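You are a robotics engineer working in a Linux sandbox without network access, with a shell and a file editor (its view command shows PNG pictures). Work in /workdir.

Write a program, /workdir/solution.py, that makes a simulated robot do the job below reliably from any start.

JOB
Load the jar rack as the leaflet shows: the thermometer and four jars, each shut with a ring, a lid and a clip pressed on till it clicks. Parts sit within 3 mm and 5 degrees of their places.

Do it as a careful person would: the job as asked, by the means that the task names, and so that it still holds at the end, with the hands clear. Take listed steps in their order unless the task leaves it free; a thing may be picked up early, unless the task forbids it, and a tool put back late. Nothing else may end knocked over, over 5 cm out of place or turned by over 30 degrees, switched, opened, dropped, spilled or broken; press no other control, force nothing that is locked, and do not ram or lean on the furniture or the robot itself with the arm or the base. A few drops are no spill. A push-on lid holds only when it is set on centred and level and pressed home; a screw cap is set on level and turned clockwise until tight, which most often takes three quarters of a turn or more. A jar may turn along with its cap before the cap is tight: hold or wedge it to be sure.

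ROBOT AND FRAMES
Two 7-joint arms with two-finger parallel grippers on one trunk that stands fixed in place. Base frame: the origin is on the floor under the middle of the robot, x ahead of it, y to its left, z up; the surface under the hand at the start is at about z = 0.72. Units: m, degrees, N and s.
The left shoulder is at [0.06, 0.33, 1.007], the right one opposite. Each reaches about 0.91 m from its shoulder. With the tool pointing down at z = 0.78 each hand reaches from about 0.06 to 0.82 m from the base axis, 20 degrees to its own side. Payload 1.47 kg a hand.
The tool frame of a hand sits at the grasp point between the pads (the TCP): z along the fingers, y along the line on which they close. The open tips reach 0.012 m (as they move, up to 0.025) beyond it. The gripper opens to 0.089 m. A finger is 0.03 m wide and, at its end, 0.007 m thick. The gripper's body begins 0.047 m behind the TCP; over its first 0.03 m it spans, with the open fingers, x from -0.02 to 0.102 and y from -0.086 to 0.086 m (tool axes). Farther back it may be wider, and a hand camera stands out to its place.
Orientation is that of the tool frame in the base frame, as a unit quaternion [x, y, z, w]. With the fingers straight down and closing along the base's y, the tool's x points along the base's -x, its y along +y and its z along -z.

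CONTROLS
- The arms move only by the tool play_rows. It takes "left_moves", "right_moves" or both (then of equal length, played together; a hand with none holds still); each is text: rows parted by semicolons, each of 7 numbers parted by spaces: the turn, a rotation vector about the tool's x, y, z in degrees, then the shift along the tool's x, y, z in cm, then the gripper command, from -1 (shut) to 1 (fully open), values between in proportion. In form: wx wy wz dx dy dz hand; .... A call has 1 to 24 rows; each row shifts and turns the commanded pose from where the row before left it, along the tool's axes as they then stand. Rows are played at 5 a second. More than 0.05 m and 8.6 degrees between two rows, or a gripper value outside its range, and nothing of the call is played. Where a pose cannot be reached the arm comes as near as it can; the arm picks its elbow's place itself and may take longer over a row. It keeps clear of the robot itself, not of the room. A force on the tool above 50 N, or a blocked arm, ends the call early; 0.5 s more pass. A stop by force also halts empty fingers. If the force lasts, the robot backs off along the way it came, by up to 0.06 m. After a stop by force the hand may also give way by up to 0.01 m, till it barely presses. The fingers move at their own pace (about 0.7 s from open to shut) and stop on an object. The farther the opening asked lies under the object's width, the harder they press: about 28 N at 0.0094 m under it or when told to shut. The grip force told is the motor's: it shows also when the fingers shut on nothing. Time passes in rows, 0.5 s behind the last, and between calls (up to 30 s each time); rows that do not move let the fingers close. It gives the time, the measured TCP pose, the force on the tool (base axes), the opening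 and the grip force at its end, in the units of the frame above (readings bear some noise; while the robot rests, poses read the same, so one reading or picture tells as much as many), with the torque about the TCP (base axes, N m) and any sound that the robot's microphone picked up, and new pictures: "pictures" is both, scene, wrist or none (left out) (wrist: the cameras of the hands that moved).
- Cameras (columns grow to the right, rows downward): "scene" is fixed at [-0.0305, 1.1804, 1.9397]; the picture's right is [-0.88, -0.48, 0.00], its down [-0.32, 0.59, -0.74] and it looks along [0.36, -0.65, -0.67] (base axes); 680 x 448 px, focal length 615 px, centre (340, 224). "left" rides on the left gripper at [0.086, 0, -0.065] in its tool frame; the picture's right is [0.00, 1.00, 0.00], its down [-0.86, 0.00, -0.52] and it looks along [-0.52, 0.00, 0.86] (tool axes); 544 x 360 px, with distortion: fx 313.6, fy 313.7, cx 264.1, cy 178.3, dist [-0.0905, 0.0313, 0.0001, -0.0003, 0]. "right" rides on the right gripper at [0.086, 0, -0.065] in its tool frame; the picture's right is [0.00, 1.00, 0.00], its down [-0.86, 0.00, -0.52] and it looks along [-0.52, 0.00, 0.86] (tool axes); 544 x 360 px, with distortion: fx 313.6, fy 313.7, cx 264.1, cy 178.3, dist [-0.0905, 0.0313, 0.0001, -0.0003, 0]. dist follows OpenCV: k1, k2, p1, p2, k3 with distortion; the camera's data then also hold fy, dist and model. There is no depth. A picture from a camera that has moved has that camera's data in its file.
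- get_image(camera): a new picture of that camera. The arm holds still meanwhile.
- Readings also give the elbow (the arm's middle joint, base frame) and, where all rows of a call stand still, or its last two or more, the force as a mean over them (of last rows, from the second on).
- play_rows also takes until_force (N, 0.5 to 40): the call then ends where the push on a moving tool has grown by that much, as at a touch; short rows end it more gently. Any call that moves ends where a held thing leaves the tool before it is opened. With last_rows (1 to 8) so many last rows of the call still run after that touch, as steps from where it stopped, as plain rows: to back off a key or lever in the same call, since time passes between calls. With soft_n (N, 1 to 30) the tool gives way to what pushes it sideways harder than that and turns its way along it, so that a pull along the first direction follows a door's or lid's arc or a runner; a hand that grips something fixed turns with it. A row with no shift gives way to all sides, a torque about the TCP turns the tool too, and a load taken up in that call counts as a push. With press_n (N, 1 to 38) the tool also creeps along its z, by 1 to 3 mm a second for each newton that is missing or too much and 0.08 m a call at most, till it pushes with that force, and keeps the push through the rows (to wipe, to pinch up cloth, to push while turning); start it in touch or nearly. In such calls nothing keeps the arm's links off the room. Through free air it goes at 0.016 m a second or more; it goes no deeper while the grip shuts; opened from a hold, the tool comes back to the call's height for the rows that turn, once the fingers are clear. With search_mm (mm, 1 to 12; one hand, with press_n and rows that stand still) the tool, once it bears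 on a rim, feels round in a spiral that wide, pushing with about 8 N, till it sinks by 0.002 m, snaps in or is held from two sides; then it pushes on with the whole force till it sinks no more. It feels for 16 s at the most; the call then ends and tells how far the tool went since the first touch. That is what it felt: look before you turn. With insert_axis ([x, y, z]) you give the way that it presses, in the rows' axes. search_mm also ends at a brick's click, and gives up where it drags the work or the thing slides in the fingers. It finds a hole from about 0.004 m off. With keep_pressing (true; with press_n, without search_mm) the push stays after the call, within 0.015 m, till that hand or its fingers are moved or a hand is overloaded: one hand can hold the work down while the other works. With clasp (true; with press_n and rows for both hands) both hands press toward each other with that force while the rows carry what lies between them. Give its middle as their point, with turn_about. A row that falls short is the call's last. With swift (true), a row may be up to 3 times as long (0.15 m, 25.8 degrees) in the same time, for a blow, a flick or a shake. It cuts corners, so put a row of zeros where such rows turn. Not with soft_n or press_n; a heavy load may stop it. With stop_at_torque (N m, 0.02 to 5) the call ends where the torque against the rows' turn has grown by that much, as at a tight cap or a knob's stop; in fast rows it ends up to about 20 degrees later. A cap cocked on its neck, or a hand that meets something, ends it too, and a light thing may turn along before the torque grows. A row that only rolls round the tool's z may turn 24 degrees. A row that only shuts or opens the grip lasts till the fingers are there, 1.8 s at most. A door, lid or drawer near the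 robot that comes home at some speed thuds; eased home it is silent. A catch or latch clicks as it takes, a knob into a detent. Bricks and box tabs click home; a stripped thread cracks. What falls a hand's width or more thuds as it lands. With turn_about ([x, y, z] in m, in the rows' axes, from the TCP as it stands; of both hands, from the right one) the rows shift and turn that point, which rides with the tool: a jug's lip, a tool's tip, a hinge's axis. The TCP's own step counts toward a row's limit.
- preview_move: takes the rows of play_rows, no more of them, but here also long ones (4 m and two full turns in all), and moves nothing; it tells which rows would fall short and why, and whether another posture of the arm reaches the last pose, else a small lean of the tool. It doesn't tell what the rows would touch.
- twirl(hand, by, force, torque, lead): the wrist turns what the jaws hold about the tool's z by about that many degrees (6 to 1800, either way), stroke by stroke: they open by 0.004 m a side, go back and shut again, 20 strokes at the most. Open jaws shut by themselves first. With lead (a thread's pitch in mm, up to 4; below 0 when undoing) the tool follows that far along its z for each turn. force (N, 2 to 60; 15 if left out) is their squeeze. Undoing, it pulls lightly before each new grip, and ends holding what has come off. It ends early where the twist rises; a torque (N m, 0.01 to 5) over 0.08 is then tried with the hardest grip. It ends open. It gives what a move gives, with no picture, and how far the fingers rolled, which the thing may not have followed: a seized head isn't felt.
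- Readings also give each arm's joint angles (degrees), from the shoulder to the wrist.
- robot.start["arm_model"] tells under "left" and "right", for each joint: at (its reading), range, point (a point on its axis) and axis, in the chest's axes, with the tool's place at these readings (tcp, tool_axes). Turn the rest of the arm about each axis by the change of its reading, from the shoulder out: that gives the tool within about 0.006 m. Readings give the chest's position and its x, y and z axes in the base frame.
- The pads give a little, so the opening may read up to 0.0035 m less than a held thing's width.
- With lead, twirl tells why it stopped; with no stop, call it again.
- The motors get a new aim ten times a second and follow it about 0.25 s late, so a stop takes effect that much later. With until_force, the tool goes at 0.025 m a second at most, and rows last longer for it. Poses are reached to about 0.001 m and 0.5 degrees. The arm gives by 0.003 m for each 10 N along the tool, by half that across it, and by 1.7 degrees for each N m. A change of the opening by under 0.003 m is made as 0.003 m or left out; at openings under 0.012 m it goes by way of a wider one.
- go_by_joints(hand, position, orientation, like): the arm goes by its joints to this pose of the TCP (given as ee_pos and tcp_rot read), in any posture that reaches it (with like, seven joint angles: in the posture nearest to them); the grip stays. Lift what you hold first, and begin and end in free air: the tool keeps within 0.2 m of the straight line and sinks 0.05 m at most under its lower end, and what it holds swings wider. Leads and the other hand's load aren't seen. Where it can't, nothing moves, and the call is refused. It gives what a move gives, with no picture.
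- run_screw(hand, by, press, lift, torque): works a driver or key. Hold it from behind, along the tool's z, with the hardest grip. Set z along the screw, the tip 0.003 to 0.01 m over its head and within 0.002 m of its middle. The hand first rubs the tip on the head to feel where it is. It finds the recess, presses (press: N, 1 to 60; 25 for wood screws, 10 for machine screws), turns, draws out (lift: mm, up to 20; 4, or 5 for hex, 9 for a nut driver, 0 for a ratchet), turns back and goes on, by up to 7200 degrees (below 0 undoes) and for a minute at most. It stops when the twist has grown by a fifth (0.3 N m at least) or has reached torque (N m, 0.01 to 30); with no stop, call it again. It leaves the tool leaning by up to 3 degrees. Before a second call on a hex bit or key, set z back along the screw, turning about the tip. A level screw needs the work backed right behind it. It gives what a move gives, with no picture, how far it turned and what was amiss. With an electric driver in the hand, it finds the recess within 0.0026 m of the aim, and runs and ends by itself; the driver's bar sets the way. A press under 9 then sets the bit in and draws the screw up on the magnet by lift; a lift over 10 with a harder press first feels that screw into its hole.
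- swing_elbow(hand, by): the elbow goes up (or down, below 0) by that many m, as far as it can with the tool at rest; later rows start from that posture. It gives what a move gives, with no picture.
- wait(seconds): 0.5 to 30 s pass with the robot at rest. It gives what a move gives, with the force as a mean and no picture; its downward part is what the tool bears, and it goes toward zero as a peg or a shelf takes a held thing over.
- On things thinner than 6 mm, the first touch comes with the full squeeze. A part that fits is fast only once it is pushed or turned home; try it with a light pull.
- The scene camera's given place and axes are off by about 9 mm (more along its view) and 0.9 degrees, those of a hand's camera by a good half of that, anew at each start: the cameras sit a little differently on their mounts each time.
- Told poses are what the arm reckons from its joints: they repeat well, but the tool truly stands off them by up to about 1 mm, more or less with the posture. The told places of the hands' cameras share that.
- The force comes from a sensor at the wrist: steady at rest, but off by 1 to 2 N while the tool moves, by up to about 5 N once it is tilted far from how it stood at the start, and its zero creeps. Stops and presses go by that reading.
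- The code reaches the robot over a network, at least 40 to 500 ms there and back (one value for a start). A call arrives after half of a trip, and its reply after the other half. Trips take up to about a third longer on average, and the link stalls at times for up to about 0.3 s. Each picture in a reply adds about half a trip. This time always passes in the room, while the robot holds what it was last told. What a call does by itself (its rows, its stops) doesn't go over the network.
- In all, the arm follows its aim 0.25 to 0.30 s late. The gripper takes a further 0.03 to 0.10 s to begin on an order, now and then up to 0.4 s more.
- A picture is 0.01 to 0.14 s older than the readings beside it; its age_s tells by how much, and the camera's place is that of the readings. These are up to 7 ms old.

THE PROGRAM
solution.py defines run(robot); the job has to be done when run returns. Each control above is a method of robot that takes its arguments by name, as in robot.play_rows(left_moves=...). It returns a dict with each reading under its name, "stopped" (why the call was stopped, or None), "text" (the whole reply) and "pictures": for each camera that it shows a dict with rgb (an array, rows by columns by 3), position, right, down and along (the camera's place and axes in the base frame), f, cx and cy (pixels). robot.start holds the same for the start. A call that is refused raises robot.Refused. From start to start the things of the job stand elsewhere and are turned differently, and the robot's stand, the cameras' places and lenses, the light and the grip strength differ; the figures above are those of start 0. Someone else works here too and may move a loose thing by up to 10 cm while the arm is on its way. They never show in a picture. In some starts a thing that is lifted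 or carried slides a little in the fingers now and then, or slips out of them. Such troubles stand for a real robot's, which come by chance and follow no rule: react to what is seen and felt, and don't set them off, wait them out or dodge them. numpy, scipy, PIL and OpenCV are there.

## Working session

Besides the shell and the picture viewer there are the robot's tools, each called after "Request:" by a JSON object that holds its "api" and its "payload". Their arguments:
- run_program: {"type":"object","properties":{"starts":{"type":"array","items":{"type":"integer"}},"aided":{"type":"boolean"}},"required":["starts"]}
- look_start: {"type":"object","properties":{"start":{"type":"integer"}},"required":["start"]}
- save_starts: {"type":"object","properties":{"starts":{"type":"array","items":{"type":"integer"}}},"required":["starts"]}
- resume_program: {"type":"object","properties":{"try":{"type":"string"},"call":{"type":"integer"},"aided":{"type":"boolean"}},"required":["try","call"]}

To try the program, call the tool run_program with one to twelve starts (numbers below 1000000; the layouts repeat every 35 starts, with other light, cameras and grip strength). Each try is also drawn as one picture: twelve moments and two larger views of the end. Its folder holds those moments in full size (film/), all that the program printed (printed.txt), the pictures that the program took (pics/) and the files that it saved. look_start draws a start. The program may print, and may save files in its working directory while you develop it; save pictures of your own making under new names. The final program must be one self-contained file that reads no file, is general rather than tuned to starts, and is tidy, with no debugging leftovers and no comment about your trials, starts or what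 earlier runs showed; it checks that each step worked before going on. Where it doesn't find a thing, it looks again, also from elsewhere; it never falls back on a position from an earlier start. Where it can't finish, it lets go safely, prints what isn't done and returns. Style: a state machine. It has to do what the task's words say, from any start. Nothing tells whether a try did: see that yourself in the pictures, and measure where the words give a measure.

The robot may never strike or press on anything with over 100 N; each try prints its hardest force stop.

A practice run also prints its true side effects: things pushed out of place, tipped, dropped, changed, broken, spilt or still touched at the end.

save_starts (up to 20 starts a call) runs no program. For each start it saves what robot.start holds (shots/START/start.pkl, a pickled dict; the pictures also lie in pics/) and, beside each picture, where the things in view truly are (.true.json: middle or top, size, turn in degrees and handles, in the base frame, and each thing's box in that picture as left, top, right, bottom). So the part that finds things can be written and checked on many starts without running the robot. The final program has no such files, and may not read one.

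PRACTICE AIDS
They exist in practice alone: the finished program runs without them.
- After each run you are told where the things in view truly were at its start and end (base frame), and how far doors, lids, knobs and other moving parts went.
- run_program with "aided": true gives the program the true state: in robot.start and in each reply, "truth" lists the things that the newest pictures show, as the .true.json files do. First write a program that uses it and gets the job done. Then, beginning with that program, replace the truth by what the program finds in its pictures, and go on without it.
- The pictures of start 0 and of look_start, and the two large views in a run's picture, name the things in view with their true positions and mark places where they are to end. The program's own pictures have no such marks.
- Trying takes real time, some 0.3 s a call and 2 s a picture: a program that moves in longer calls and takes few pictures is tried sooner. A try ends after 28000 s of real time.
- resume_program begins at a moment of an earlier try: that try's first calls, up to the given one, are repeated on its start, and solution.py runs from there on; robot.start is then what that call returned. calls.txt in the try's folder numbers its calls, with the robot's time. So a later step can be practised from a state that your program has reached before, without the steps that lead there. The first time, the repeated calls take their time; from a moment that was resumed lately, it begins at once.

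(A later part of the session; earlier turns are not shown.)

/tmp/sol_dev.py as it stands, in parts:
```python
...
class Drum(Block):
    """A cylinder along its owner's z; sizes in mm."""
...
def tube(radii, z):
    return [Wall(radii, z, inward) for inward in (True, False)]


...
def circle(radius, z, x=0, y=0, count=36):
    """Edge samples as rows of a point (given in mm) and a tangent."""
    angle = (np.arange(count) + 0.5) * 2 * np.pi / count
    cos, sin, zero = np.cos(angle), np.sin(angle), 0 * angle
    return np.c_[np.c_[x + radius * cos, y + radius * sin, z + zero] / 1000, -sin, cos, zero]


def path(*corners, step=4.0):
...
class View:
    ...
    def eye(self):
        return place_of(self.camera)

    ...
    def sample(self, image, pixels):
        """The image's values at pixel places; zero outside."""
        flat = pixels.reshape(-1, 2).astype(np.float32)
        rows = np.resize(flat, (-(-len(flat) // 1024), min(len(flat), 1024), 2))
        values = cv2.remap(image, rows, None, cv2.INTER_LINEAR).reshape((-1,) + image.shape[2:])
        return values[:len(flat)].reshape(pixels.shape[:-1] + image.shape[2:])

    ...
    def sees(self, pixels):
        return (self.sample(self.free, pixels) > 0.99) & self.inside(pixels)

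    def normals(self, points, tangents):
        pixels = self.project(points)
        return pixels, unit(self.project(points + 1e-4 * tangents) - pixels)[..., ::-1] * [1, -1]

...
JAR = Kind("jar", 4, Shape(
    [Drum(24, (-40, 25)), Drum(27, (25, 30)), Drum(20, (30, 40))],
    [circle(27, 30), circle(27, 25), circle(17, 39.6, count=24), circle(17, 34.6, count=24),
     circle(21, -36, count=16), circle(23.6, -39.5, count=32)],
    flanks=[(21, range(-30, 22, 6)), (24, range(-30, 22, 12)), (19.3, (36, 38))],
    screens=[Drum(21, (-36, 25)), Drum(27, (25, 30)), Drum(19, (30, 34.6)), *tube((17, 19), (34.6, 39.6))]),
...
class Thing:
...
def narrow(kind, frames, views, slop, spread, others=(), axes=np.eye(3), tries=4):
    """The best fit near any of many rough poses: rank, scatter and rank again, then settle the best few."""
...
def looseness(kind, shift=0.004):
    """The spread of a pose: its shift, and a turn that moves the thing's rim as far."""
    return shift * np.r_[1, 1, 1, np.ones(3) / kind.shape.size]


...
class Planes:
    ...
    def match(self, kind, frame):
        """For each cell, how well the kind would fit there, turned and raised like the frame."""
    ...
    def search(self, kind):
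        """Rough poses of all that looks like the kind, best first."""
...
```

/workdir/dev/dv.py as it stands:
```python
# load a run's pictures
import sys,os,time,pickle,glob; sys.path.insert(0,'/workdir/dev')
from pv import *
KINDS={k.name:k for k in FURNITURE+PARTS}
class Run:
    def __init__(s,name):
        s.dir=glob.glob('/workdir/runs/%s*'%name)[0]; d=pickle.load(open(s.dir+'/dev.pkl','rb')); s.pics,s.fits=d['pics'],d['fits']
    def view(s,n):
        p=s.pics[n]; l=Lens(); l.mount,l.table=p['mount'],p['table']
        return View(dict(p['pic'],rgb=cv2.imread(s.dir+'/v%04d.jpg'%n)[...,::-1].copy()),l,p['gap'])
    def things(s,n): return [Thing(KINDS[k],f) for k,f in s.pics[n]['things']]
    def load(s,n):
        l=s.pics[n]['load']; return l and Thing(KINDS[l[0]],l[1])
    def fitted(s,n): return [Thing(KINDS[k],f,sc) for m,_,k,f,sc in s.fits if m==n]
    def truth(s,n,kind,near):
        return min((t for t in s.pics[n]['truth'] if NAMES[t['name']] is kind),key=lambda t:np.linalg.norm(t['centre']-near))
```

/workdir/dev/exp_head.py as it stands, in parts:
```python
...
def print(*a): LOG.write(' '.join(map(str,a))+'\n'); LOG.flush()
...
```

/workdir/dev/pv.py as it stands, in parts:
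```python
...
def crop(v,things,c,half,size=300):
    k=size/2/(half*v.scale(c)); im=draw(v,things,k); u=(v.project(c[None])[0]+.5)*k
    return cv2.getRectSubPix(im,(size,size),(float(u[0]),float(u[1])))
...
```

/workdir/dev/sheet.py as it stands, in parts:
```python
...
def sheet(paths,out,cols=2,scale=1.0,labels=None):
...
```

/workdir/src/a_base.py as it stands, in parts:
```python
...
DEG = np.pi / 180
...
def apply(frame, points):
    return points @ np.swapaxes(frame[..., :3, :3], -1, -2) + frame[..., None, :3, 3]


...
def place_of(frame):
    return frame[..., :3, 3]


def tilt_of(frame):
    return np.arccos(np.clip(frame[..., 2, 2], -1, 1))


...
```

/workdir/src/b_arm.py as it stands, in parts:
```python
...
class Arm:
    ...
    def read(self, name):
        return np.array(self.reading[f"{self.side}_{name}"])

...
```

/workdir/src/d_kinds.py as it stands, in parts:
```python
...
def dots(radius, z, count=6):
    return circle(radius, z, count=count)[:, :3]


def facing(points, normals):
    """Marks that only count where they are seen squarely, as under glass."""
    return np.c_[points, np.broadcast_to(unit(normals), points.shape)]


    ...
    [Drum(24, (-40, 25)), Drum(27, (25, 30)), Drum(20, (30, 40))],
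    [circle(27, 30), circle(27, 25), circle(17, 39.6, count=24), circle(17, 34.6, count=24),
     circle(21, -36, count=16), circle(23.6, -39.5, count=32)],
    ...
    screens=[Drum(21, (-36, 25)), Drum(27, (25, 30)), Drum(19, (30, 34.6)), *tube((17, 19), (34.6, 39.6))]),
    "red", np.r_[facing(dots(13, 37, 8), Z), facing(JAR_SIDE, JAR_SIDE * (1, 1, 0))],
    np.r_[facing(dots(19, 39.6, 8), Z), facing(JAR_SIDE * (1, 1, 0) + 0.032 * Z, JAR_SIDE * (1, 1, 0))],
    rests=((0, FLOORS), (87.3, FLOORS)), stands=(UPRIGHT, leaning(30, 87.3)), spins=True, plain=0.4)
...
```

```bash
cd /workdir; cat > dev/lg <<'E'
#!/bin/bash
# lg run [from [to]] : compact log between call numbers
python3 - "$@" <<'P'
import sys,re,glob
f=glob.glob('/workdir/runs/%s*/log.txt'%sys.argv[1])[0]; a=int(sys.argv[2]) if len(sys.argv)>2 else 0; b=int(sys.argv[3]) if len(sys.argv)>3 else 1e9
drop=re.compile(sys.argv[4]) if len(sys.argv)>4 else None
n=0
for l in open(f):
    m=re.match(r'\s*(?:[A-Z_]+ )?#(\d+)',l)
    if m: n=int(m.group(1))
    if a<=n<=b and not (drop and drop.search(l)) and not l.startswith('CHOOSE'):
        l=re.sub(r' cpu=\d+| t=\d+','',l); l=re.sub(r'stopped in row \d+ \(\w+ hand\): ','!',l); l=l.replace('play_rows ','').replace('the force on the tool changed','touch').replace('narrow ','')
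        print(re.sub(r' +',' ',l).replace('[ ','[').replace(' ]',']').rstrip()[:170])
P
E
chmod +x dev/lg; dev/lg 019_start35 30 175
```

```text
 #31 swing_elbow 0.08696813561625283 [320.6 -559.4 1099.] F [-0.1 0.3 0.2] gap 88.9/0.00 0.00N
 #33 look left [-3 34 32 84 -18 54 69]
 #35 look left [27 46 31 67 -52 70 26]
 #37 swing_elbow 0.04425763837238472 [523.5 9.7 915.6] F [-0.2 0.5 -0.3] gap 88.9/0.00 0.00N
 #38 look left [-10 15 46 119 -13 34 -118]
SORT_OUT #38
 find_parts jar 0.69 (623.2 397.8 769.0) t0.0 ERR [0.2 -0.2 -0.] t0 y-139.0
 find_parts jar 0.69 (622.2 279.9 769.0) t0.0 ERR [0.2 -0.1 -0.] t0 y-90.0
 find_parts jar 0.67 (707.3 336.8 769.0) t0.0 ERR [0.3 -0.2 -0.] t0 y170.0
 find_parts jar 0.65 (707.3 253.8 769.0) t0.0 ERR [0.3 -0.2 -0.] t0 y-111.0
 find_parts ring 0.76 (537.1 311.7 740.5) t0.0 ERR [0.1 -0.3 0.5] t0 y-90.0
 find_parts ring 0.74 (537.1 248.8 740.5) t0.0 ERR [0.1 -0.2 0.5] t0 y-90.0
 find_parts ring 0.70 (537.2 185.7 740.5) t0.0 ERR [0.2 -0.3 0.5] t0 y-90.0
 find_parts ring 0.53 (537.3 375.1 737.7) t8.4 ERR [0.3 0.1 -2.3] t0 y-90.0
 find_parts lid 0.55 (576.4 -257.3 737.0) t0.0 ERR [-0.6 -0.3 -0.] t0 y-90.0
 find_parts lid 0.52 (666.3 -257.4 737.0) t0.0 ERR [-0.7 -0.4 -0.] t0 y-90.0
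 find_parts lid 0.48 (576.8 -172.5 737.0) t0.0 ERR [-0.2 -0.5 -0.] t0 y-90.0
 find_parts lid 0.47 (666.5 -172.3 737.0) t0.0 ERR [-0.5 -0.3 -0.] t0 y-90.0
 find_parts clip 0.53 (512.2 -310.5 735.0) t90.0 y-144.4 ERR [-0.8 -0.5 -0.] t90 y-145.0
 find_parts clip 0.46 (511.8 -410.5 731.6) t80.3 y-162.5
 find_parts clip 0.40 (757.2 -351.6 731.5) t103.8 y88.1 ERR [-1.8 -0.6 -1.5] t110 y88.0
 find_parts therm 0.49 (692.3 190.0 798.0) t0.0 ERR [0.3 0. -0.] t0 y-90.0
 MOVE jar 0.69 (622.2 279.9 769.0) t0.0 ERR [0.2 -0.1 -0.] t0 y-90.0 left hold 0 10>10 seat 2 [696.6 33.6 769.] t0 held [-4.8 0. 45.] cost 2.0
GRASP #38
 #40 look left [-9 16 15 114 -6 40 3]
 jar 0.58 (622.5 280.0 769.0) t0.0 ERR [0.5 0. 0.] t0 y-90.0
 #43 [618.4 280.7 815.1] F [0.3 0.4 0.] gap 73.4/74.00 0.10N
 left -0.1
 #44 [618.4 280.7 815.2] F [0.5 0.3 0.2] gap 53.6/44.50 24.20N
CARRY #45
 #47 look left [14 44 17 72 -15 56 14]
 jar 0.50 (697.8 32.8 837.5) t0.2 ERR [0.8 -0.2 0.5] t0 y-103.0
 jar 0.53 (697.8 32.9 837.6) t0.1 ERR [0.8 -0.1 0.6] t0 y-103.0
 load [-4.4 -0.1 45.6] change [0.4 -0.1 0.6] [-0. 0. -0.]
 rack 0.41 (650.6 -6.0 720.0) t0.0 y85.6 ERR [0.6 -0. -31.] t0 y-94.0
PUT #47
 #48 [693.4 35.4 885.] F [0.2 0.3 -2.2] gap 53.6/44.50 23.40N
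 #49 [693.3 34.8 815.3] F [0.1 0.6 -1.8] gap 53.6/44.50 23.60N !touch
 left -1.2 touch
VERIFY #52
 #53 look left [13 44 18 71 -16 58 14]
 jar 0.51 (697.4 33.2 769.0) t0.0 ERR [0.4 0.2 0.] t0 y-104.0
 jar 0.56 (696.9 33.4 767.6) t0.1 ERR [-0.1 0.4 -1.4] t0 y-104.0
 MOVE jar 0.67 (707.3 336.8 769.0) t0.0 ERR [0.3 -0.2 -0.] t0 y170.0 left hold 0 20>20 seat 0 [690.2 -52.2 769.] t0 held [-9.4 0. 43.8] cost 2.1
GRASP #53
 #55 look left [-13 26 13 105 -8 30 2]
 jar 0.57 (707.6 337.1 769.0) t0.0 ERR [0.6 0.1 -0.] t0 y170.0
 #58 [700.8 337.2 813.8] F [0.2 0. -0.2] gap 74.2/74.00 0.10N
 left -0.2
 #59 [700.7 337.2 813.7] F [0.2 -0.2 0.] gap 53.3/44.50 22.30N
CARRY #60
 #62 look left [16 45 21 76 -20 42 7]
 jar 0.50 (690.4 -52.5 838.0) t0.5 ERR [0.4 -0.5 -0.] t0 y138.0
 jar 0.52 (690.2 -52.5 837.8) t0.5 ERR [0.2 -0.5 -0.2] t0 y138.0
 load [-9.8 0. 43.9] change [-0.4 0. 0.1] [-0. -0. -0.]
 rack 0.33 (650.2 -5.8 720.0) t0.0 y85.5 ERR [0.2 0.2 -31.] t0 y-94.0
PUT #62
 #63 [684.1 -48.3 882.8] F [-0.1 -0.1 -2.1] gap 53.3/44.50 22.20N
 #64 [684.8 -48. 813.7] F [-0.3 0.3 -1.2] gap 53.3/44.50 22.10N !touch
 left -0.2 touch
VERIFY #67
 #68 look left [17 45 21 75 -19 43 7]
 jar 0.53 (690.7 -51.8 769.0) t0.0 ERR [0.7 0.2 -0.] t0 y138.0
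 jar 0.61 (688.5 -51.9 767.4) t4.2 ERR [-1.5 0.1 -1.6] t0 y138.0
 MOVE jar 0.65 (707.3 253.8 769.0) t0.0 ERR [0.3 -0.2 -0.] t0 y-111.0 left hold 0 0>0 seat 3 [610.7 40.4 769.] t0 held [-0. 0. 45.5] cost 2.0
GRASP #68
 #70 look left [14 42 -11 71 8 68 120]
 jar 0.60 (707.3 254.0 769.0) t0.0 ERR [0.3 0. -0.] t0 y-111.0
 #73 [706.5 253.9 814.8] F [0.2 0.3 -0.2] gap 74.2/74.00 0.00N
 left -0.2
 #74 [706.9 253.5 815.3] F [0.7 -0.6 0.1] gap 53.6/44.50 22.60N
CARRY #75
 #77 [611.1 40.6 884.7] F [0. 0.4 -2.1] gap 53.6/44.50 22.80N
 #78 look left [13 36 20 83 -13 64 -15]
 jar 0.20 (611.3 40.9 836.7) t0.2 ERR [-0.7 0.9 -2.3] t0 y82.0
 jar 0.45 (609.6 42.9 837.3) t4.0 ERR [-2.4 2.9 -1.7] t0 y82.0
 load [-3.2 0. 46.7] change [-3.2 0. 1.3] [0. -3.8 0.]
 rack 0.36 (650.5 -5.7 720.0) t0.0 y85.6 ERR [0.5 0.3 -31.] t0 y-94.0
PUT #78
 #79 [609.7 40.7 884.7] F [-0.3 0.4 -2.] gap 53.6/44.50 22.80N
 #80 [610.7 40.9 833.5] F [-0.1 -0.1 -2.] gap 53.6/44.50 23.10N !touch
 left 17.0 touch
CARRY #81
 #83 look left [5 35 29 86 -15 61 -59]
 jar 0.45 (610.4 39.2 839.3) t0.4 ERR [0.4 3.2 -0.7] t5 y38.0
 jar 0.46 (610.6 39.0 839.5) t0.4 ERR [0.6 3. -0.5] t5 y38.0
 load [-2.7 -0.1 46.2] change [0.6 -0.1 -0.6] [-0. -0. -0.]
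 rack 0.45 (650.4 -6.2 720.0) t0.0 y85.6 ERR [0.4 -0.2 -31.] t0 y-94.0
PUT #83
 #84 [611. 41.1 885.8] F [0.2 0.1 -2.3] gap 53.6/44.50 22.80N
 #85 [611.7 40.8 833.7] F [0.1 0.3 -2.2] gap 53.6/44.50 23.30N !touch
 left 18.2 touch
 TROUBLE the jar did not go home
RECOVER #86
 #89 look left [16 44 -13 68 6 71 121]
 #90 [707.1 253.6 885.6] F [-0.1 0.1 -2.2] gap 53.6/44.50 23.00N
 #91 [708. 253.6 816.3] F [-0.1 -0.2 -1.9] gap 53.6/44.50 22.60N !touch
 left 0.2 touch
INSPECT #94
 #96 look left [14 34 -15 82 8 65 118]
 #98 look left [21 38 -1 82 -33 56 28]
 find_parts jar 0.61 (705.1 260.4 769.0) t0.0 ERR [0.1 0.4 -0.] t0 y-110.0
INSPECT #98
 #100 look left [5 42 2 72 -2 65 37]
 #102 look left [10 23 2 112 -38 27 2]
 find_parts jar 0.63 (705.1 260.2 769.0) t0.0 ERR [0.1 0.2 -0.] t0 y-110.0
 refit jar 0.63 (705.1 260.2 769.0) t0.0 ERR [0.1 0.2 -0.] t0 y-110.0
 MOVE jar 0.63 (705.1 260.2 769.0) t0.0 ERR [0.1 0.2 -0.] t0 y-110.0 left hold 0 0>0 seat 3 [610.8 40. 769.] t0 held [-0. 0. 45.5] cost 2.0
GRASP #102
 #104 look left [7 40 -1 74 1 66 51]
 jar 0.57 (705.0 260.5 769.0) t0.0 ERR [0. 0.5 0.] t0 y-110.0
 #107 [704.9 260.2 814.6] F [0.2 0. 0.2] gap 74.2/74.00 0.10N
 left -0.3
 #108 [704.8 260.3 814.3] F [-0.2 0.1 0.2] gap 53.6/44.50 23.10N
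CARRY #109
 #111 look left [13 35 19 84 -13 63 -14]
 jar 0.20 (609.6 41.2 835.5) t0.2 ERR [0.6 1.2 -2.5] t0 y155.0
 jar 0.45 (607.8 43.3 836.2) t3.9 ERR [-1.2 3.3 -1.8] t0 y155.0
 load [-4.3 0. 46.3] change [-4.3 0. 0.9] [0.3 -3.9 0.]
 rack 0.38 (650.8 -5.6 720.0) t0.0 y85.6 ERR [0.8 0.4 -31.] t0 y-94.0
PUT #111
 #112 [612. 40. 883.8] F [-0.1 0.4 -1.7] gap 53.6/44.50 22.90N
 #113 [612.1 40.4 833.8] F [-0.1 0. -1.7] gap 53.6/44.50 23.00N !touch
 left 17.0 touch
CARRY #114
 #116 look left [6 36 28 85 -14 61 -59]
 jar 0.45 (611.3 39.6 838.5) t0.2 ERR [0.3 3.6 -1.5] t4 y110.0
 jar 0.46 (611.1 39.6 838.6) t0.0 ERR [0.1 3.6 -1.4] t4 y110.0
 load [-4.2 -0. 46.2] change [0.1 -0.1 -0.1] [-0. 0. -0.]
 rack 0.49 (650.4 -6.0 720.0) t0.0 y85.6 ERR [0.4 0. -31.] t0 y-94.0
PUT #116
 #117 [611.3 39.1 885.2] F [-0.2 -0.1 -2.1] gap 53.6/44.50 23.00N
 #118 [610.9 40.3 833.3] F [0.1 -0.1 -1.8] gap 53.6/44.50 23.50N !touch
 left 17.6 touch
 TROUBLE the jar did not go home
RECOVER #119
 #121 look left [8 38 -2 78 -2 62 53]
 #122 [705.1 261.3 885.5] F [0.1 0. -2.] gap 53.6/44.50 22.80N
 #123 [704.4 261.6 816.] F [0.1 0. -1.6] gap 53.6/44.50 23.40N !touch
 left 0.1 touch
INSPECT #126
 #128 look left [5 45 -5 64 2 71 61]
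 #130 look left [21 37 -2 84 -32 55 27]
 find_parts jar 0.58 (709.3 265.1 769.0) t0.0 ERR [0.3 0.1 -0.] t0 y-110.0
INSPECT #130
 #132 look left [5 44 0 70 -1 66 36]
 #134 look left [-6 30 16 98 -17 42 -48]
 find_parts jar 0.62 (709.2 265.1 769.0) t0.0 ERR [0.2 0.1 -0.] t0 y-110.0
 refit jar 0.62 (709.2 265.1 769.0) t0.0 ERR [0.2 0.1 -0.] t0 y-110.0
 MOVE jar 0.62 (709.2 265.1 769.0) t0.0 ERR [0.2 0.1 -0.] t0 y-110.0 left hold 0 0>0 seat 3 [610.8 40.2 769.] t0 held [-0. 0. 45.5] cost 2.0
GRASP #134
 #136 look left [7 41 -2 72 2 67 50]
 jar 0.55 (709.2 265.3 769.0) t0.0 ERR [0.2 0.3 -0.] t0 y-110.0
 #139 [708.3 265.1 814.9] F [0.3 0.1 0.3] gap 74.2/74.00 0.10N
 left -0.4
 #140 [708.5 265.2 815.1] F [0.2 0.9 0.4] gap 53.6/44.50 22.60N
CARRY #141
 #143 look left [14 35 18 83 -12 64 -15]
 jar 0.19 (610.7 41.1 836.6) t0.2 ERR [-0.3 1.1 -2.4] t0 y156.0
 jar 0.46 (609.0 42.7 837.8) t4.2 ERR [-2. 2.7 -1.2] t0 y156.0
 load [-3.7 0.1 46.2] change [-3.7 0.1 0.7] [0.8 -4. -0.]
 rack 0.36 (650.6 -5.7 720.0) t0.0 y85.6 ERR [0.6 0.3 -31.] t0 y-94.0
 #144 [612. 40.6 885.3] F [0. -0.1 -1.7] gap 53.6/44.50 22.70N
 #145 look left [12 33 20 88 -10 58 -16]
 jar 0.47 (611.8 40.2 838.0) t0.1 ERR [-2.2 2.2 -2.] t4 y156.0
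 jar 0.45 (611.7 40.6 837.6) t0.4 ERR [-2.3 2.6 -2.4] t4 y156.0
 load [-3.8 0. 46.3] change [-0.1 -0.1 0.1] [-0. 0. -0.]
 rack 0.39 (650.6 -5.8 720.0) t0.0 y85.6 ERR [0.6 0.2 -31.] t0 y-94.0
PUT #145
 #146 [611.5 41.4 885.5] F [-0.3 0.1 -1.6] gap 53.6/44.50 22.60N
 #147 [611.1 41.6 833.4] F [0. 0.2 -0.2] gap 53.6/44.50 23.20N !touch
 left 16.9 touch
CARRY #148
 #150 look left [6 36 27 85 -13 62 -60]
 jar 0.42 (611.6 38.8 838.5) t0.3 ERR [0.6 3.8 -1.5] t5 y111.0
 jar 0.45 (611.2 37.5 839.1) t1.8 ERR [0.2 2.5 -0.9] t5 y111.0
 load [-3.8 -0.3 46.2] change [0. -0.3 -0.1] [0. 0. 0.]
 rack 0.44 (650.4 -6.1 720.0) t0.0 y85.6 ERR [0.4 -0.1 -31.] t0 y-94.0
PUT #150
 #151 [611.7 40.2 885.8] F [-0.4 0.2 -2.1] gap 53.6/44.50 22.40N
 #152 [612.6 40.4 833.8] F [-0.3 0.4 -0.1] gap 53.6/44.50 22.80N !touch
 left 17.5 touch
 TROUBLE the jar did not go home
RECOVER #153
 #155 look left [8 38 -2 79 -1 61 52]
 #156 [708.7 266.3 884.8] F [-0.1 0.5 -2.] gap 53.6/44.50 22.90N
 #157 [708.4 265.8 816.2] F [-0.2 0.1 -1.7] gap 53.6/44.50 23.00N !touch
 left 0.5 touch
INSPECT #160
 #162 look left [6 26 -6 99 6 42 64]
 #164 look left [21 37 -2 82 -31 55 26]
 find_parts jar 0.61 (713.5 269.6 769.0) t0.0 ERR [0.5 0.6 -0.] t0 y-109.0
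INSPECT #164
 #166 look left [4 45 1 67 -1 67 35]
 #168 look left [-6 30 17 97 -17 42 -48]
 find_parts jar 0.64 (713.5 269.4 769.0) t0.0 ERR [0.5 0.4 -0.] t0 y-109.0
 refit jar 0.64 (713.5 269.4 769.0) t0.0 ERR [0.5 0.4 -0.] t0 y-109.0
 MOVE jar 0.64 (713.5 269.4 769.0) t0.0 ERR [0.5 0.4 -0.] t0 y-109.0 left hold 0 0>0 seat 3 [610.8 40. 769.] t0 held [-0. 0. 45.5] cost 2.0
GRASP #168
 #170 look left [7 42 -3 70 2 68 50]
 jar 0.55 (713.6 269.7 769.0) t0.0 ERR [0.6 0.7 -0.] t0 y-109.0
 #171 [714.4 269.7 884.9] F [-0.1 0.6 0.1] gap 74.2/74.00 0.30N
 #173 [712.6 269.4 814.4] F [-0.3 0.2 0.5] gap 74.2/74.00 0.10N
 left -1.0
 #174 [712.6 269.3 814.5] F [-0.2 0. 0.6] gap 53.6/44.50 22.60N
CARRY #175
```

```bash
cd /workdir; dev/r <<'E'
ims=[]
r=Run('019_start35'); n=78; v=r.view(n); l=r.load(n); fr=v.tool@l.frame; f=r.fitted(n)
ims+=[crop(v,[Thing(JAR,fr)],f[0].place+.012*Z,.05,760),crop(v,[f[1]],f[0].place+.012*Z,.05,760)]
sheet(ims,'out/a.png',2)
print(1000*place_of(v.lens.mount), [ (n,1000*place_of(r.pics[n]['mount'])) for n in (5,7,33,35,38,40)], r.truth(n,JAR,f[0].place), 1000*place_of(fr))
E
```

```text
[ 88.8   0.6 -62.3] [(5, array([ 86.,   0., -65.])), (7, array([ 86.,   0., -65.])), (33, array([ 90.,   0., -61.])), (35, array([ 90.,   0., -61.])), (38, array([ 90.,   0., -61.])), (40, array([ 88.8,   0.6, -62.3]))] {'name': 'cherry jar', 'centre': [0.612, 0.04, 0.839], 'size': [0.054, 0.054, 0.08], 'yaw': 82.0, 'tilt': 0, 'foot_top_z': [0.799, 0.879]} [611.7  40.4 838.6]
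```

View /workdir/out/a.png

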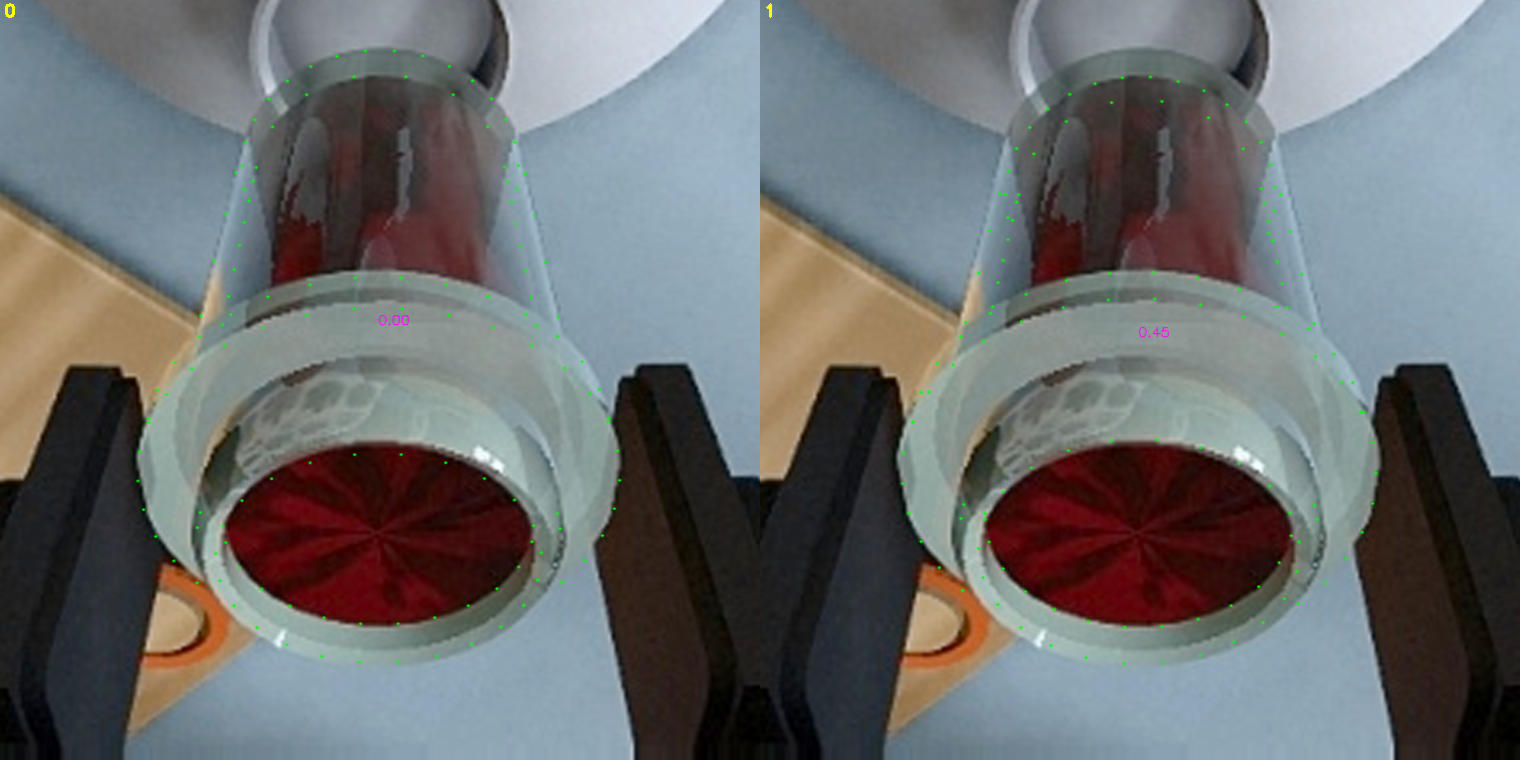

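```bash
cd /workdir; cat > dev/prof.py <<'E'
from dv import *
def profile(items,R,Zs,k=8,keys=('near','far','flank')):
    """items: (view, frame); mean edge response over the (r,z) half plane"""
    R,Zs=R/1000,Zs/1000; acc={key:[0,0] for key in keys}
    def add(key,v,P,T):
        px,n=v.normals(P,T); g=np.linalg.norm(v.sample(v.smooth,px+.5*n)-v.sample(v.smooth,px-.5*n),axis=-1)/v.sample(v.light,px).clip(1); w=v.sees(px)
        g=g*g/(g*g+.12**2); acc[key][0]=acc[key][0]+g*w; acc[key][1]=acc[key][1]+w
    for v,f in items:
        e=apply(np.linalg.inv(f),v.eye[None])[0]; a0=np.arctan2(e[1],e[0]); d=np.hypot(*e[:2])
        for key,angs in (('near',np.linspace(-1,1,9)),('far',np.pi+np.linspace(-1.2,1.2,9))):
            for a in angs if key in acc else ():
                u=np.array([np.cos(a0+a),np.sin(a0+a),0]); P=R[None,:,None]*u+Zs[:,None,None]*Z
                add(key,v,apply(f,P.reshape(-1,3)).reshape(P.shape),f[:3,:3]@np.cross(Z,u))
        for side in (-1,1) if 'flank' in acc and d>R.max() else ():
            a=a0+side*np.arccos(R/d); u=np.c_[np.cos(a),np.sin(a),0*a]; P=R[None,:,None]*u+Zs[:,None,None]*Z
            add('flank',v,apply(f,P.reshape(-1,3)).reshape(P.shape),f[:3,2])
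    ims=[]; st=(R[1]-R[0])*1000
    for key,(a,n) in acc.items():
        m=a/(n+1e-6); pk=(m==ndimage.maximum_filter(m,int(1.2/st)))&(m>.3); pk[[0,-1]]=0; pk[:,[0,-1]]=0
        print(key,' '.join('(%.1f,%.1f):%.2f'%(1000*R[j],1000*Zs[i],m[i,j]) for i,j in sorted(zip(*np.nonzero(pk)),key=lambda p:-m[p])[:9]))
        im=cv2.applyColorMap(cv2.resize(np.clip(m*255,0,255).astype(np.uint8)[::-1],None,fx=k,fy=k),cv2.COLORMAP_INFERNO)
        for r in range(int(R[0]*1000)+1,int(R[-1]*1000)+1,2): cv2.putText(im,str(r),(int((r-R[0]*1000)/st*k)-5,im.shape[0]-4),0,.35,(255,255,255))
        for z in range(int(Zs[0]*1000)+1,int(Zs[-1]*1000)+1,2): cv2.putText(im,str(z),(0,int((Zs[-1]*1000-z)/st*k)+5),0,.35,(0,255,0))
        ims.append(im)
    return ims
E
dev/r <<'E'
from prof import *
items=[]
for name in ('018_start35','018_start43','019_start35','019_start43','019_start42','019_start36'):
    r=Run(name); seen=0
    for n in r.pics:
        l=r.load(n)
        if not l or l.kind is not JAR: continue
        v=r.view(n); fr=v.tool@l.frame; t=r.truth(n,JAR,place_of(fr))
        if t['tilt']==0 and tilt_of(fr)<1*DEG and np.linalg.norm(t['centre']-place_of(fr))<.0013 and seen<6:
            seen+=1; items.append((v,fr)); e=apply(np.linalg.inv(fr),v.eye[None])[0]-.035*Z; print(name[-2:],n,'el%.0f'%np.degrees(np.arctan2(e[2],np.hypot(*e[:2]))),end=' | ')
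print()
sheet(profile(items,np.arange(13,30,.1),np.arange(20,44,.1),3),'out/a.png',3,labels=['near','far','flank'])
profile(items,np.arange(17,28,.1),np.arange(-44,-30,.1),3,('near','flank'))
E
```

```text
35 213 el62 | 35 356 el60 | 35 371 el39 | 43 103 el49 | 43 144 el39 | 35 47 el50 | 35 62 el60 | 35 78 el39 | 35 143 el39 | 35 215 el39 | 35 311 el39 | 43 70 el49 | 43 103 el38 | 43 137 el38 | 43 180 el38 | 43 214 el38 | 43 253 el38 | 42 66 el61 | 42 81 el51 | 36 51 el39 | 36 83 el39 | 36 130 el39 | 36 177 el50 | 
near (16.5,38.3):0.89 (18.4,40.2):0.65 (26.9,24.2):0.57 (20.9,42.7):0.54 (19.9,29.8):0.42 (19.2,28.7):0.42 (27.5,30.1):0.40 (19.3,31.4):0.38 (20.5,36.5):0.36
far (16.1,35.6):0.86 (23.2,30.0):0.58 (28.8,26.6):0.53 (16.6,38.4):0.52 (18.3,39.4):0.47 (24.0,25.4):0.45 (21.7,29.2):0.44 (28.4,23.8):0.44 (25.0,32.2):0.36
flank (27.2,35.2):0.98 (16.3,37.5):0.94 (16.3,40.1):0.92 (27.2,32.7):0.88 (19.7,38.1):0.81 (19.7,39.8):0.81 (27.2,27.7):0.81 (27.1,29.7):0.80 (19.6,31.2):0.79
near (23.9,-38.5):0.52
flank (23.7,-43.3):0.54 (23.8,-37.5):0.52 (23.7,-32.5):0.49 (21.1,-33.1):0.43 (20.8,-41.9):0.37 (22.2,-37.6):0.36
```

View /workdir/out/a.png

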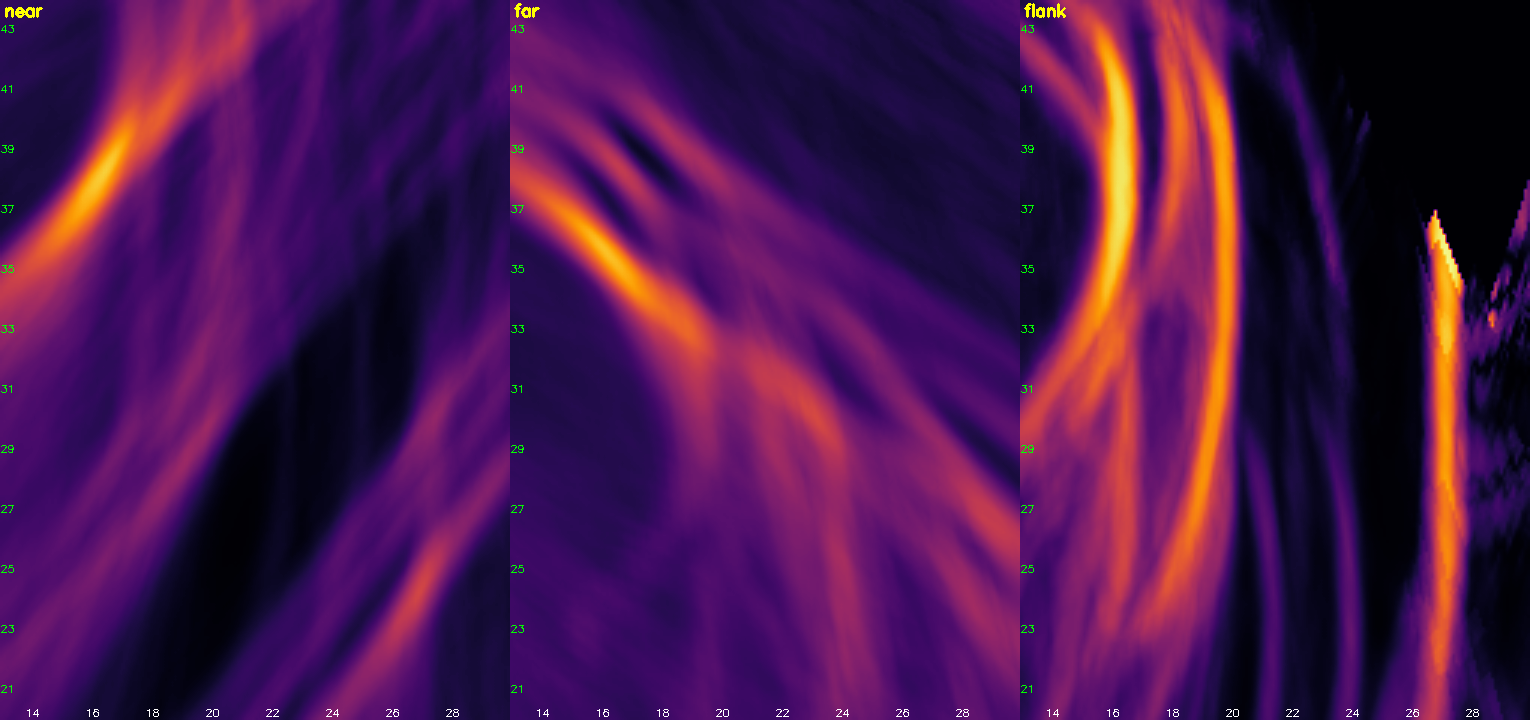

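```bash
cd /workdir; python - <<'E'
import sys; sys.path.insert(0,'dev'); from ed import sub
s=open('src/d_kinds.py').read()
old=s[s.index('    [circle(27, 30), circle(27, 25), circle(17'):s.index('    "red", np.r_[facing(dots(13')]
sub('src/d_kinds.py',old,'''    [circle(27, 30), circle(27, 24.8), circle(16.4, 38.5), circle(16.4, 35.5),
     circle(21, -36, count=16), circle(23.8, -38.3, count=32)],
    flanks=[(21, range(-30, 22, 6)), (24, range(-30, 22, 12)), (19.8, (32, 34, 36, 38))],
    screens=[Drum(21, (-36, 25)), Drum(27, (24.8, 30)), Drum(19, (30, 35.5)), *tube((16.4, 19), (35.5, 38.5))]),
''')
sub('src/d_kinds.py','facing(dots(19, 39.6, 8), Z)','facing(dots(18.5, 39, 8), Z)')
E
cat > /tmp/inhand.py <<'E'
for name in sys.argv[1:]:
    r=Run(name); k=0
    for n,p in r.pics.items():
        l=r.load(n)
        if not l or l.kind is not JAR: continue
        v=r.view(n); fr=v.tool@l.frame
        t=r.truth(n,JAR,place_of(fr)); k+=1
        if np.linalg.norm(t['centre']-place_of(fr))>.02 or k>9: continue
        ax=v.tool[:3,:3]; out=[]
        for slop,free in ((0.003,(1,.1,1,.001,.001,.001)),(0.006,(1,.1,1,.1,1,.1))):
            f=narrow(JAR,fr[None],[v],slop,looseness(JAR)*free,axes=ax); out.append('%.2f t%4.1f %s'%(f.score,tilt_of(f.frame)/DEG,1000*(f.place-t['centre'])))
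        e=apply(np.linalg.inv(fr),v.eye[None])[0]-.035*Z
        print(name[-2:],n,'el%.0f'%np.degrees(np.arctan2(e[2],np.hypot(*e[:2]))),'true t',t['tilt'],'|',' | '.join(out))
E
dev/r 018_start35 018_start43 019_start35 019_start42 019_start36 < /tmp/inhand.py
```

```text
35 90 el50 true t 3 | 0.53 t 0.1 [-1.3  1.1 -0.9] | 0.70 t 3.0 [1.1 0.3 0.3]
35 92 el44 true t 3 | 0.48 t 0.2 [ 3.4 -0.6  1.6] | 0.70 t 3.3 [0.8 0.5 0.5]
35 141 el60 true t 1 | 0.69 t 0.5 [ 0.2 -0.8  0.3] | 0.69 t 0.7 [ 0.3 -0.8  0.3]
35 143 el65 true t 6 | 0.47 t 0.4 [-2.6  1.7  0.2] | 0.68 t 6.8 [ 0.3 -0.1  0.8]
35 148 el71 true t 8 | 0.48 t 0.3 [-4.2  2.5 -0.4] | 0.70 t 8.3 [-0.2  0.1  0.3]
35 213 el62 true t 0 | 0.67 t 0.2 [ 0.7 -0.2  0.5] | 0.69 t 0.3 [ 0.7 -0.4  0.4]
35 218 el66 true t 2 | 0.57 t 0.1 [-1.   0.6 -0.6] | 0.67 t 2.3 [ 0.6  0.5 -0.1]
35 259 el19 true t 16 | 0.27 t 0.5 [-9.4  1.6 -0.3] | 0.19 t12.5 [ 2.6  0.2 -0.8]
35 262 el33 true t 3 | 0.19 t 0.4 [ 0.2  0.1 -3.3] | 0.44 t 2.8 [-3.7  1.6 -2.6]
43 103 el49 true t 0 | 0.60 t 0.3 [ 0.  -0.3  0.2] | 0.61 t 0.4 [-0.  -0.3  0.3]
43 144 el39 true t 0 | 0.23 t 0.2 [-0.2  0.1 -0.6] | 0.44 t 3.3 [-1.1 -3.8 -2.2]
43 160 el39 true t 1 | 0.23 t 0.3 [-0.2 -0.2 -0.7] | 0.45 t 3.0 [ 0.  -4.  -2.4]
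35 47 el50 true t 0 | 0.68 t 0.2 [ 0.9 -0.3  0.9] | 0.69 t 0.1 [ 0.9 -0.2  0.9]
35 62 el60 true t 0 | 0.69 t 0.5 [ 0.6 -0.6  0.5] | 0.71 t 0.3 [ 0.5 -0.5  0.4]
35 78 el39 true t 0 | 0.25 t 0.2 [ 0.3 -0.2 -0.1] | 0.54 t 2.4 [-1.4  1.2 -0.9]
35 83 el43 true t 5 | 0.47 t 0.4 [ 0.4  3.2 -0.8] | 0.54 t 2.6 [ 0.4  1.4 -0.3]
35 89 el43 true t 5 | 0.46 t 0.0 [ 1.9 -3.2 -1.8] | 0.25 t 3.8 [ 0.5 -0.1 -0.4]
35 111 el39 true t 0 | 0.24 t 0.2 [ 1.5  0.1 -0.2] | 0.52 t 3.7 [-0.9  3.1 -1.7]
35 116 el43 true t 4 | 0.49 t 0.2 [ 0.5  3.1 -1.1] | 0.50 t 0.3 [ 0.3  3.3 -1.3]
35 121 el43 true t 4 | 0.51 t 0.2 [-1.6 -1.7 -1.2] | 0.51 t 0.4 [-1.6 -1.8 -1.4]
35 143 el39 true t 0 | 0.25 t 0.2 [ 0.6 -0.2 -0. ] | 0.54 t 2.3 [-1.   1.4 -0.9]
42 51 el72 true t 1 | 0.76 t 0.0 [0.8 0.8 0.1] | 0.77 t 0.4 [0.6 0.9 0.1]
42 66 el61 true t 0 | 0.62 t 0.3 [0.  0.8 0.1] | 0.65 t 0.3 [0.1 1.  0.2]
42 81 el51 true t 0 | 0.56 t 0.1 [-0.3  0.3 -0. ] | 0.58 t 0.3 [-0.1  0.3 -0. ]
42 97 el51 true t 0 | 0.60 t 0.2 [ 0.5  1.1 -0. ] | 0.60 t 0.2 [ 0.5  1.1 -0.1]
36 51 el39 true t 0 | 0.24 t 0.3 [-0.1 -0.5  0.1] | 0.57 t 1.5 [ 0.8  1.  -0.6]
36 56 el43 true t 6 | 0.45 t 0.1 [ 0.3  2.6 -1.5] | 0.24 t 4.4 [-0.1  0.4 -0.8]
36 61 el43 true t 6 | 0.47 t 0.1 [-2.7  0.3 -1.7] | 0.26 t 4.4 [-0.6 -0.5 -0.9]
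36 83 el39 true t 0 | 0.24 t 0.3 [-0.3 -0.7 -0.5] | 0.54 t 2.2 [ 0.8  1.6 -1.5]
36 88 el43 true t 6 | 0.50 t 0.2 [0.5 2.6 2.4] | 0.22 t 2.2 [ 0.6  3.6 -1.6]
36 93 el43 true t 6 | 0.50 t 0.4 [-2.8  1.5  1.4] | 0.22 t 3.5 [-2.3  0.8 -1.7]
36 115 el39 true t 0 | 0.23 t 0.3 [ 0.  -0.2  0.1] | 0.24 t 1.1 [ 0.3  0.6 -0.2]
36 130 el39 true t 0 | 0.23 t 0.3 [ 0.3 -0.7 -0.4] | 0.50 t 3.4 [ 3.2  1.6 -1.8]
36 135 el43 true t 4 | 0.49 t 0.2 [ 1.   3.2 -2.5] | 0.25 t 3.0 [ 0.4 -0.2 -0.8]
```

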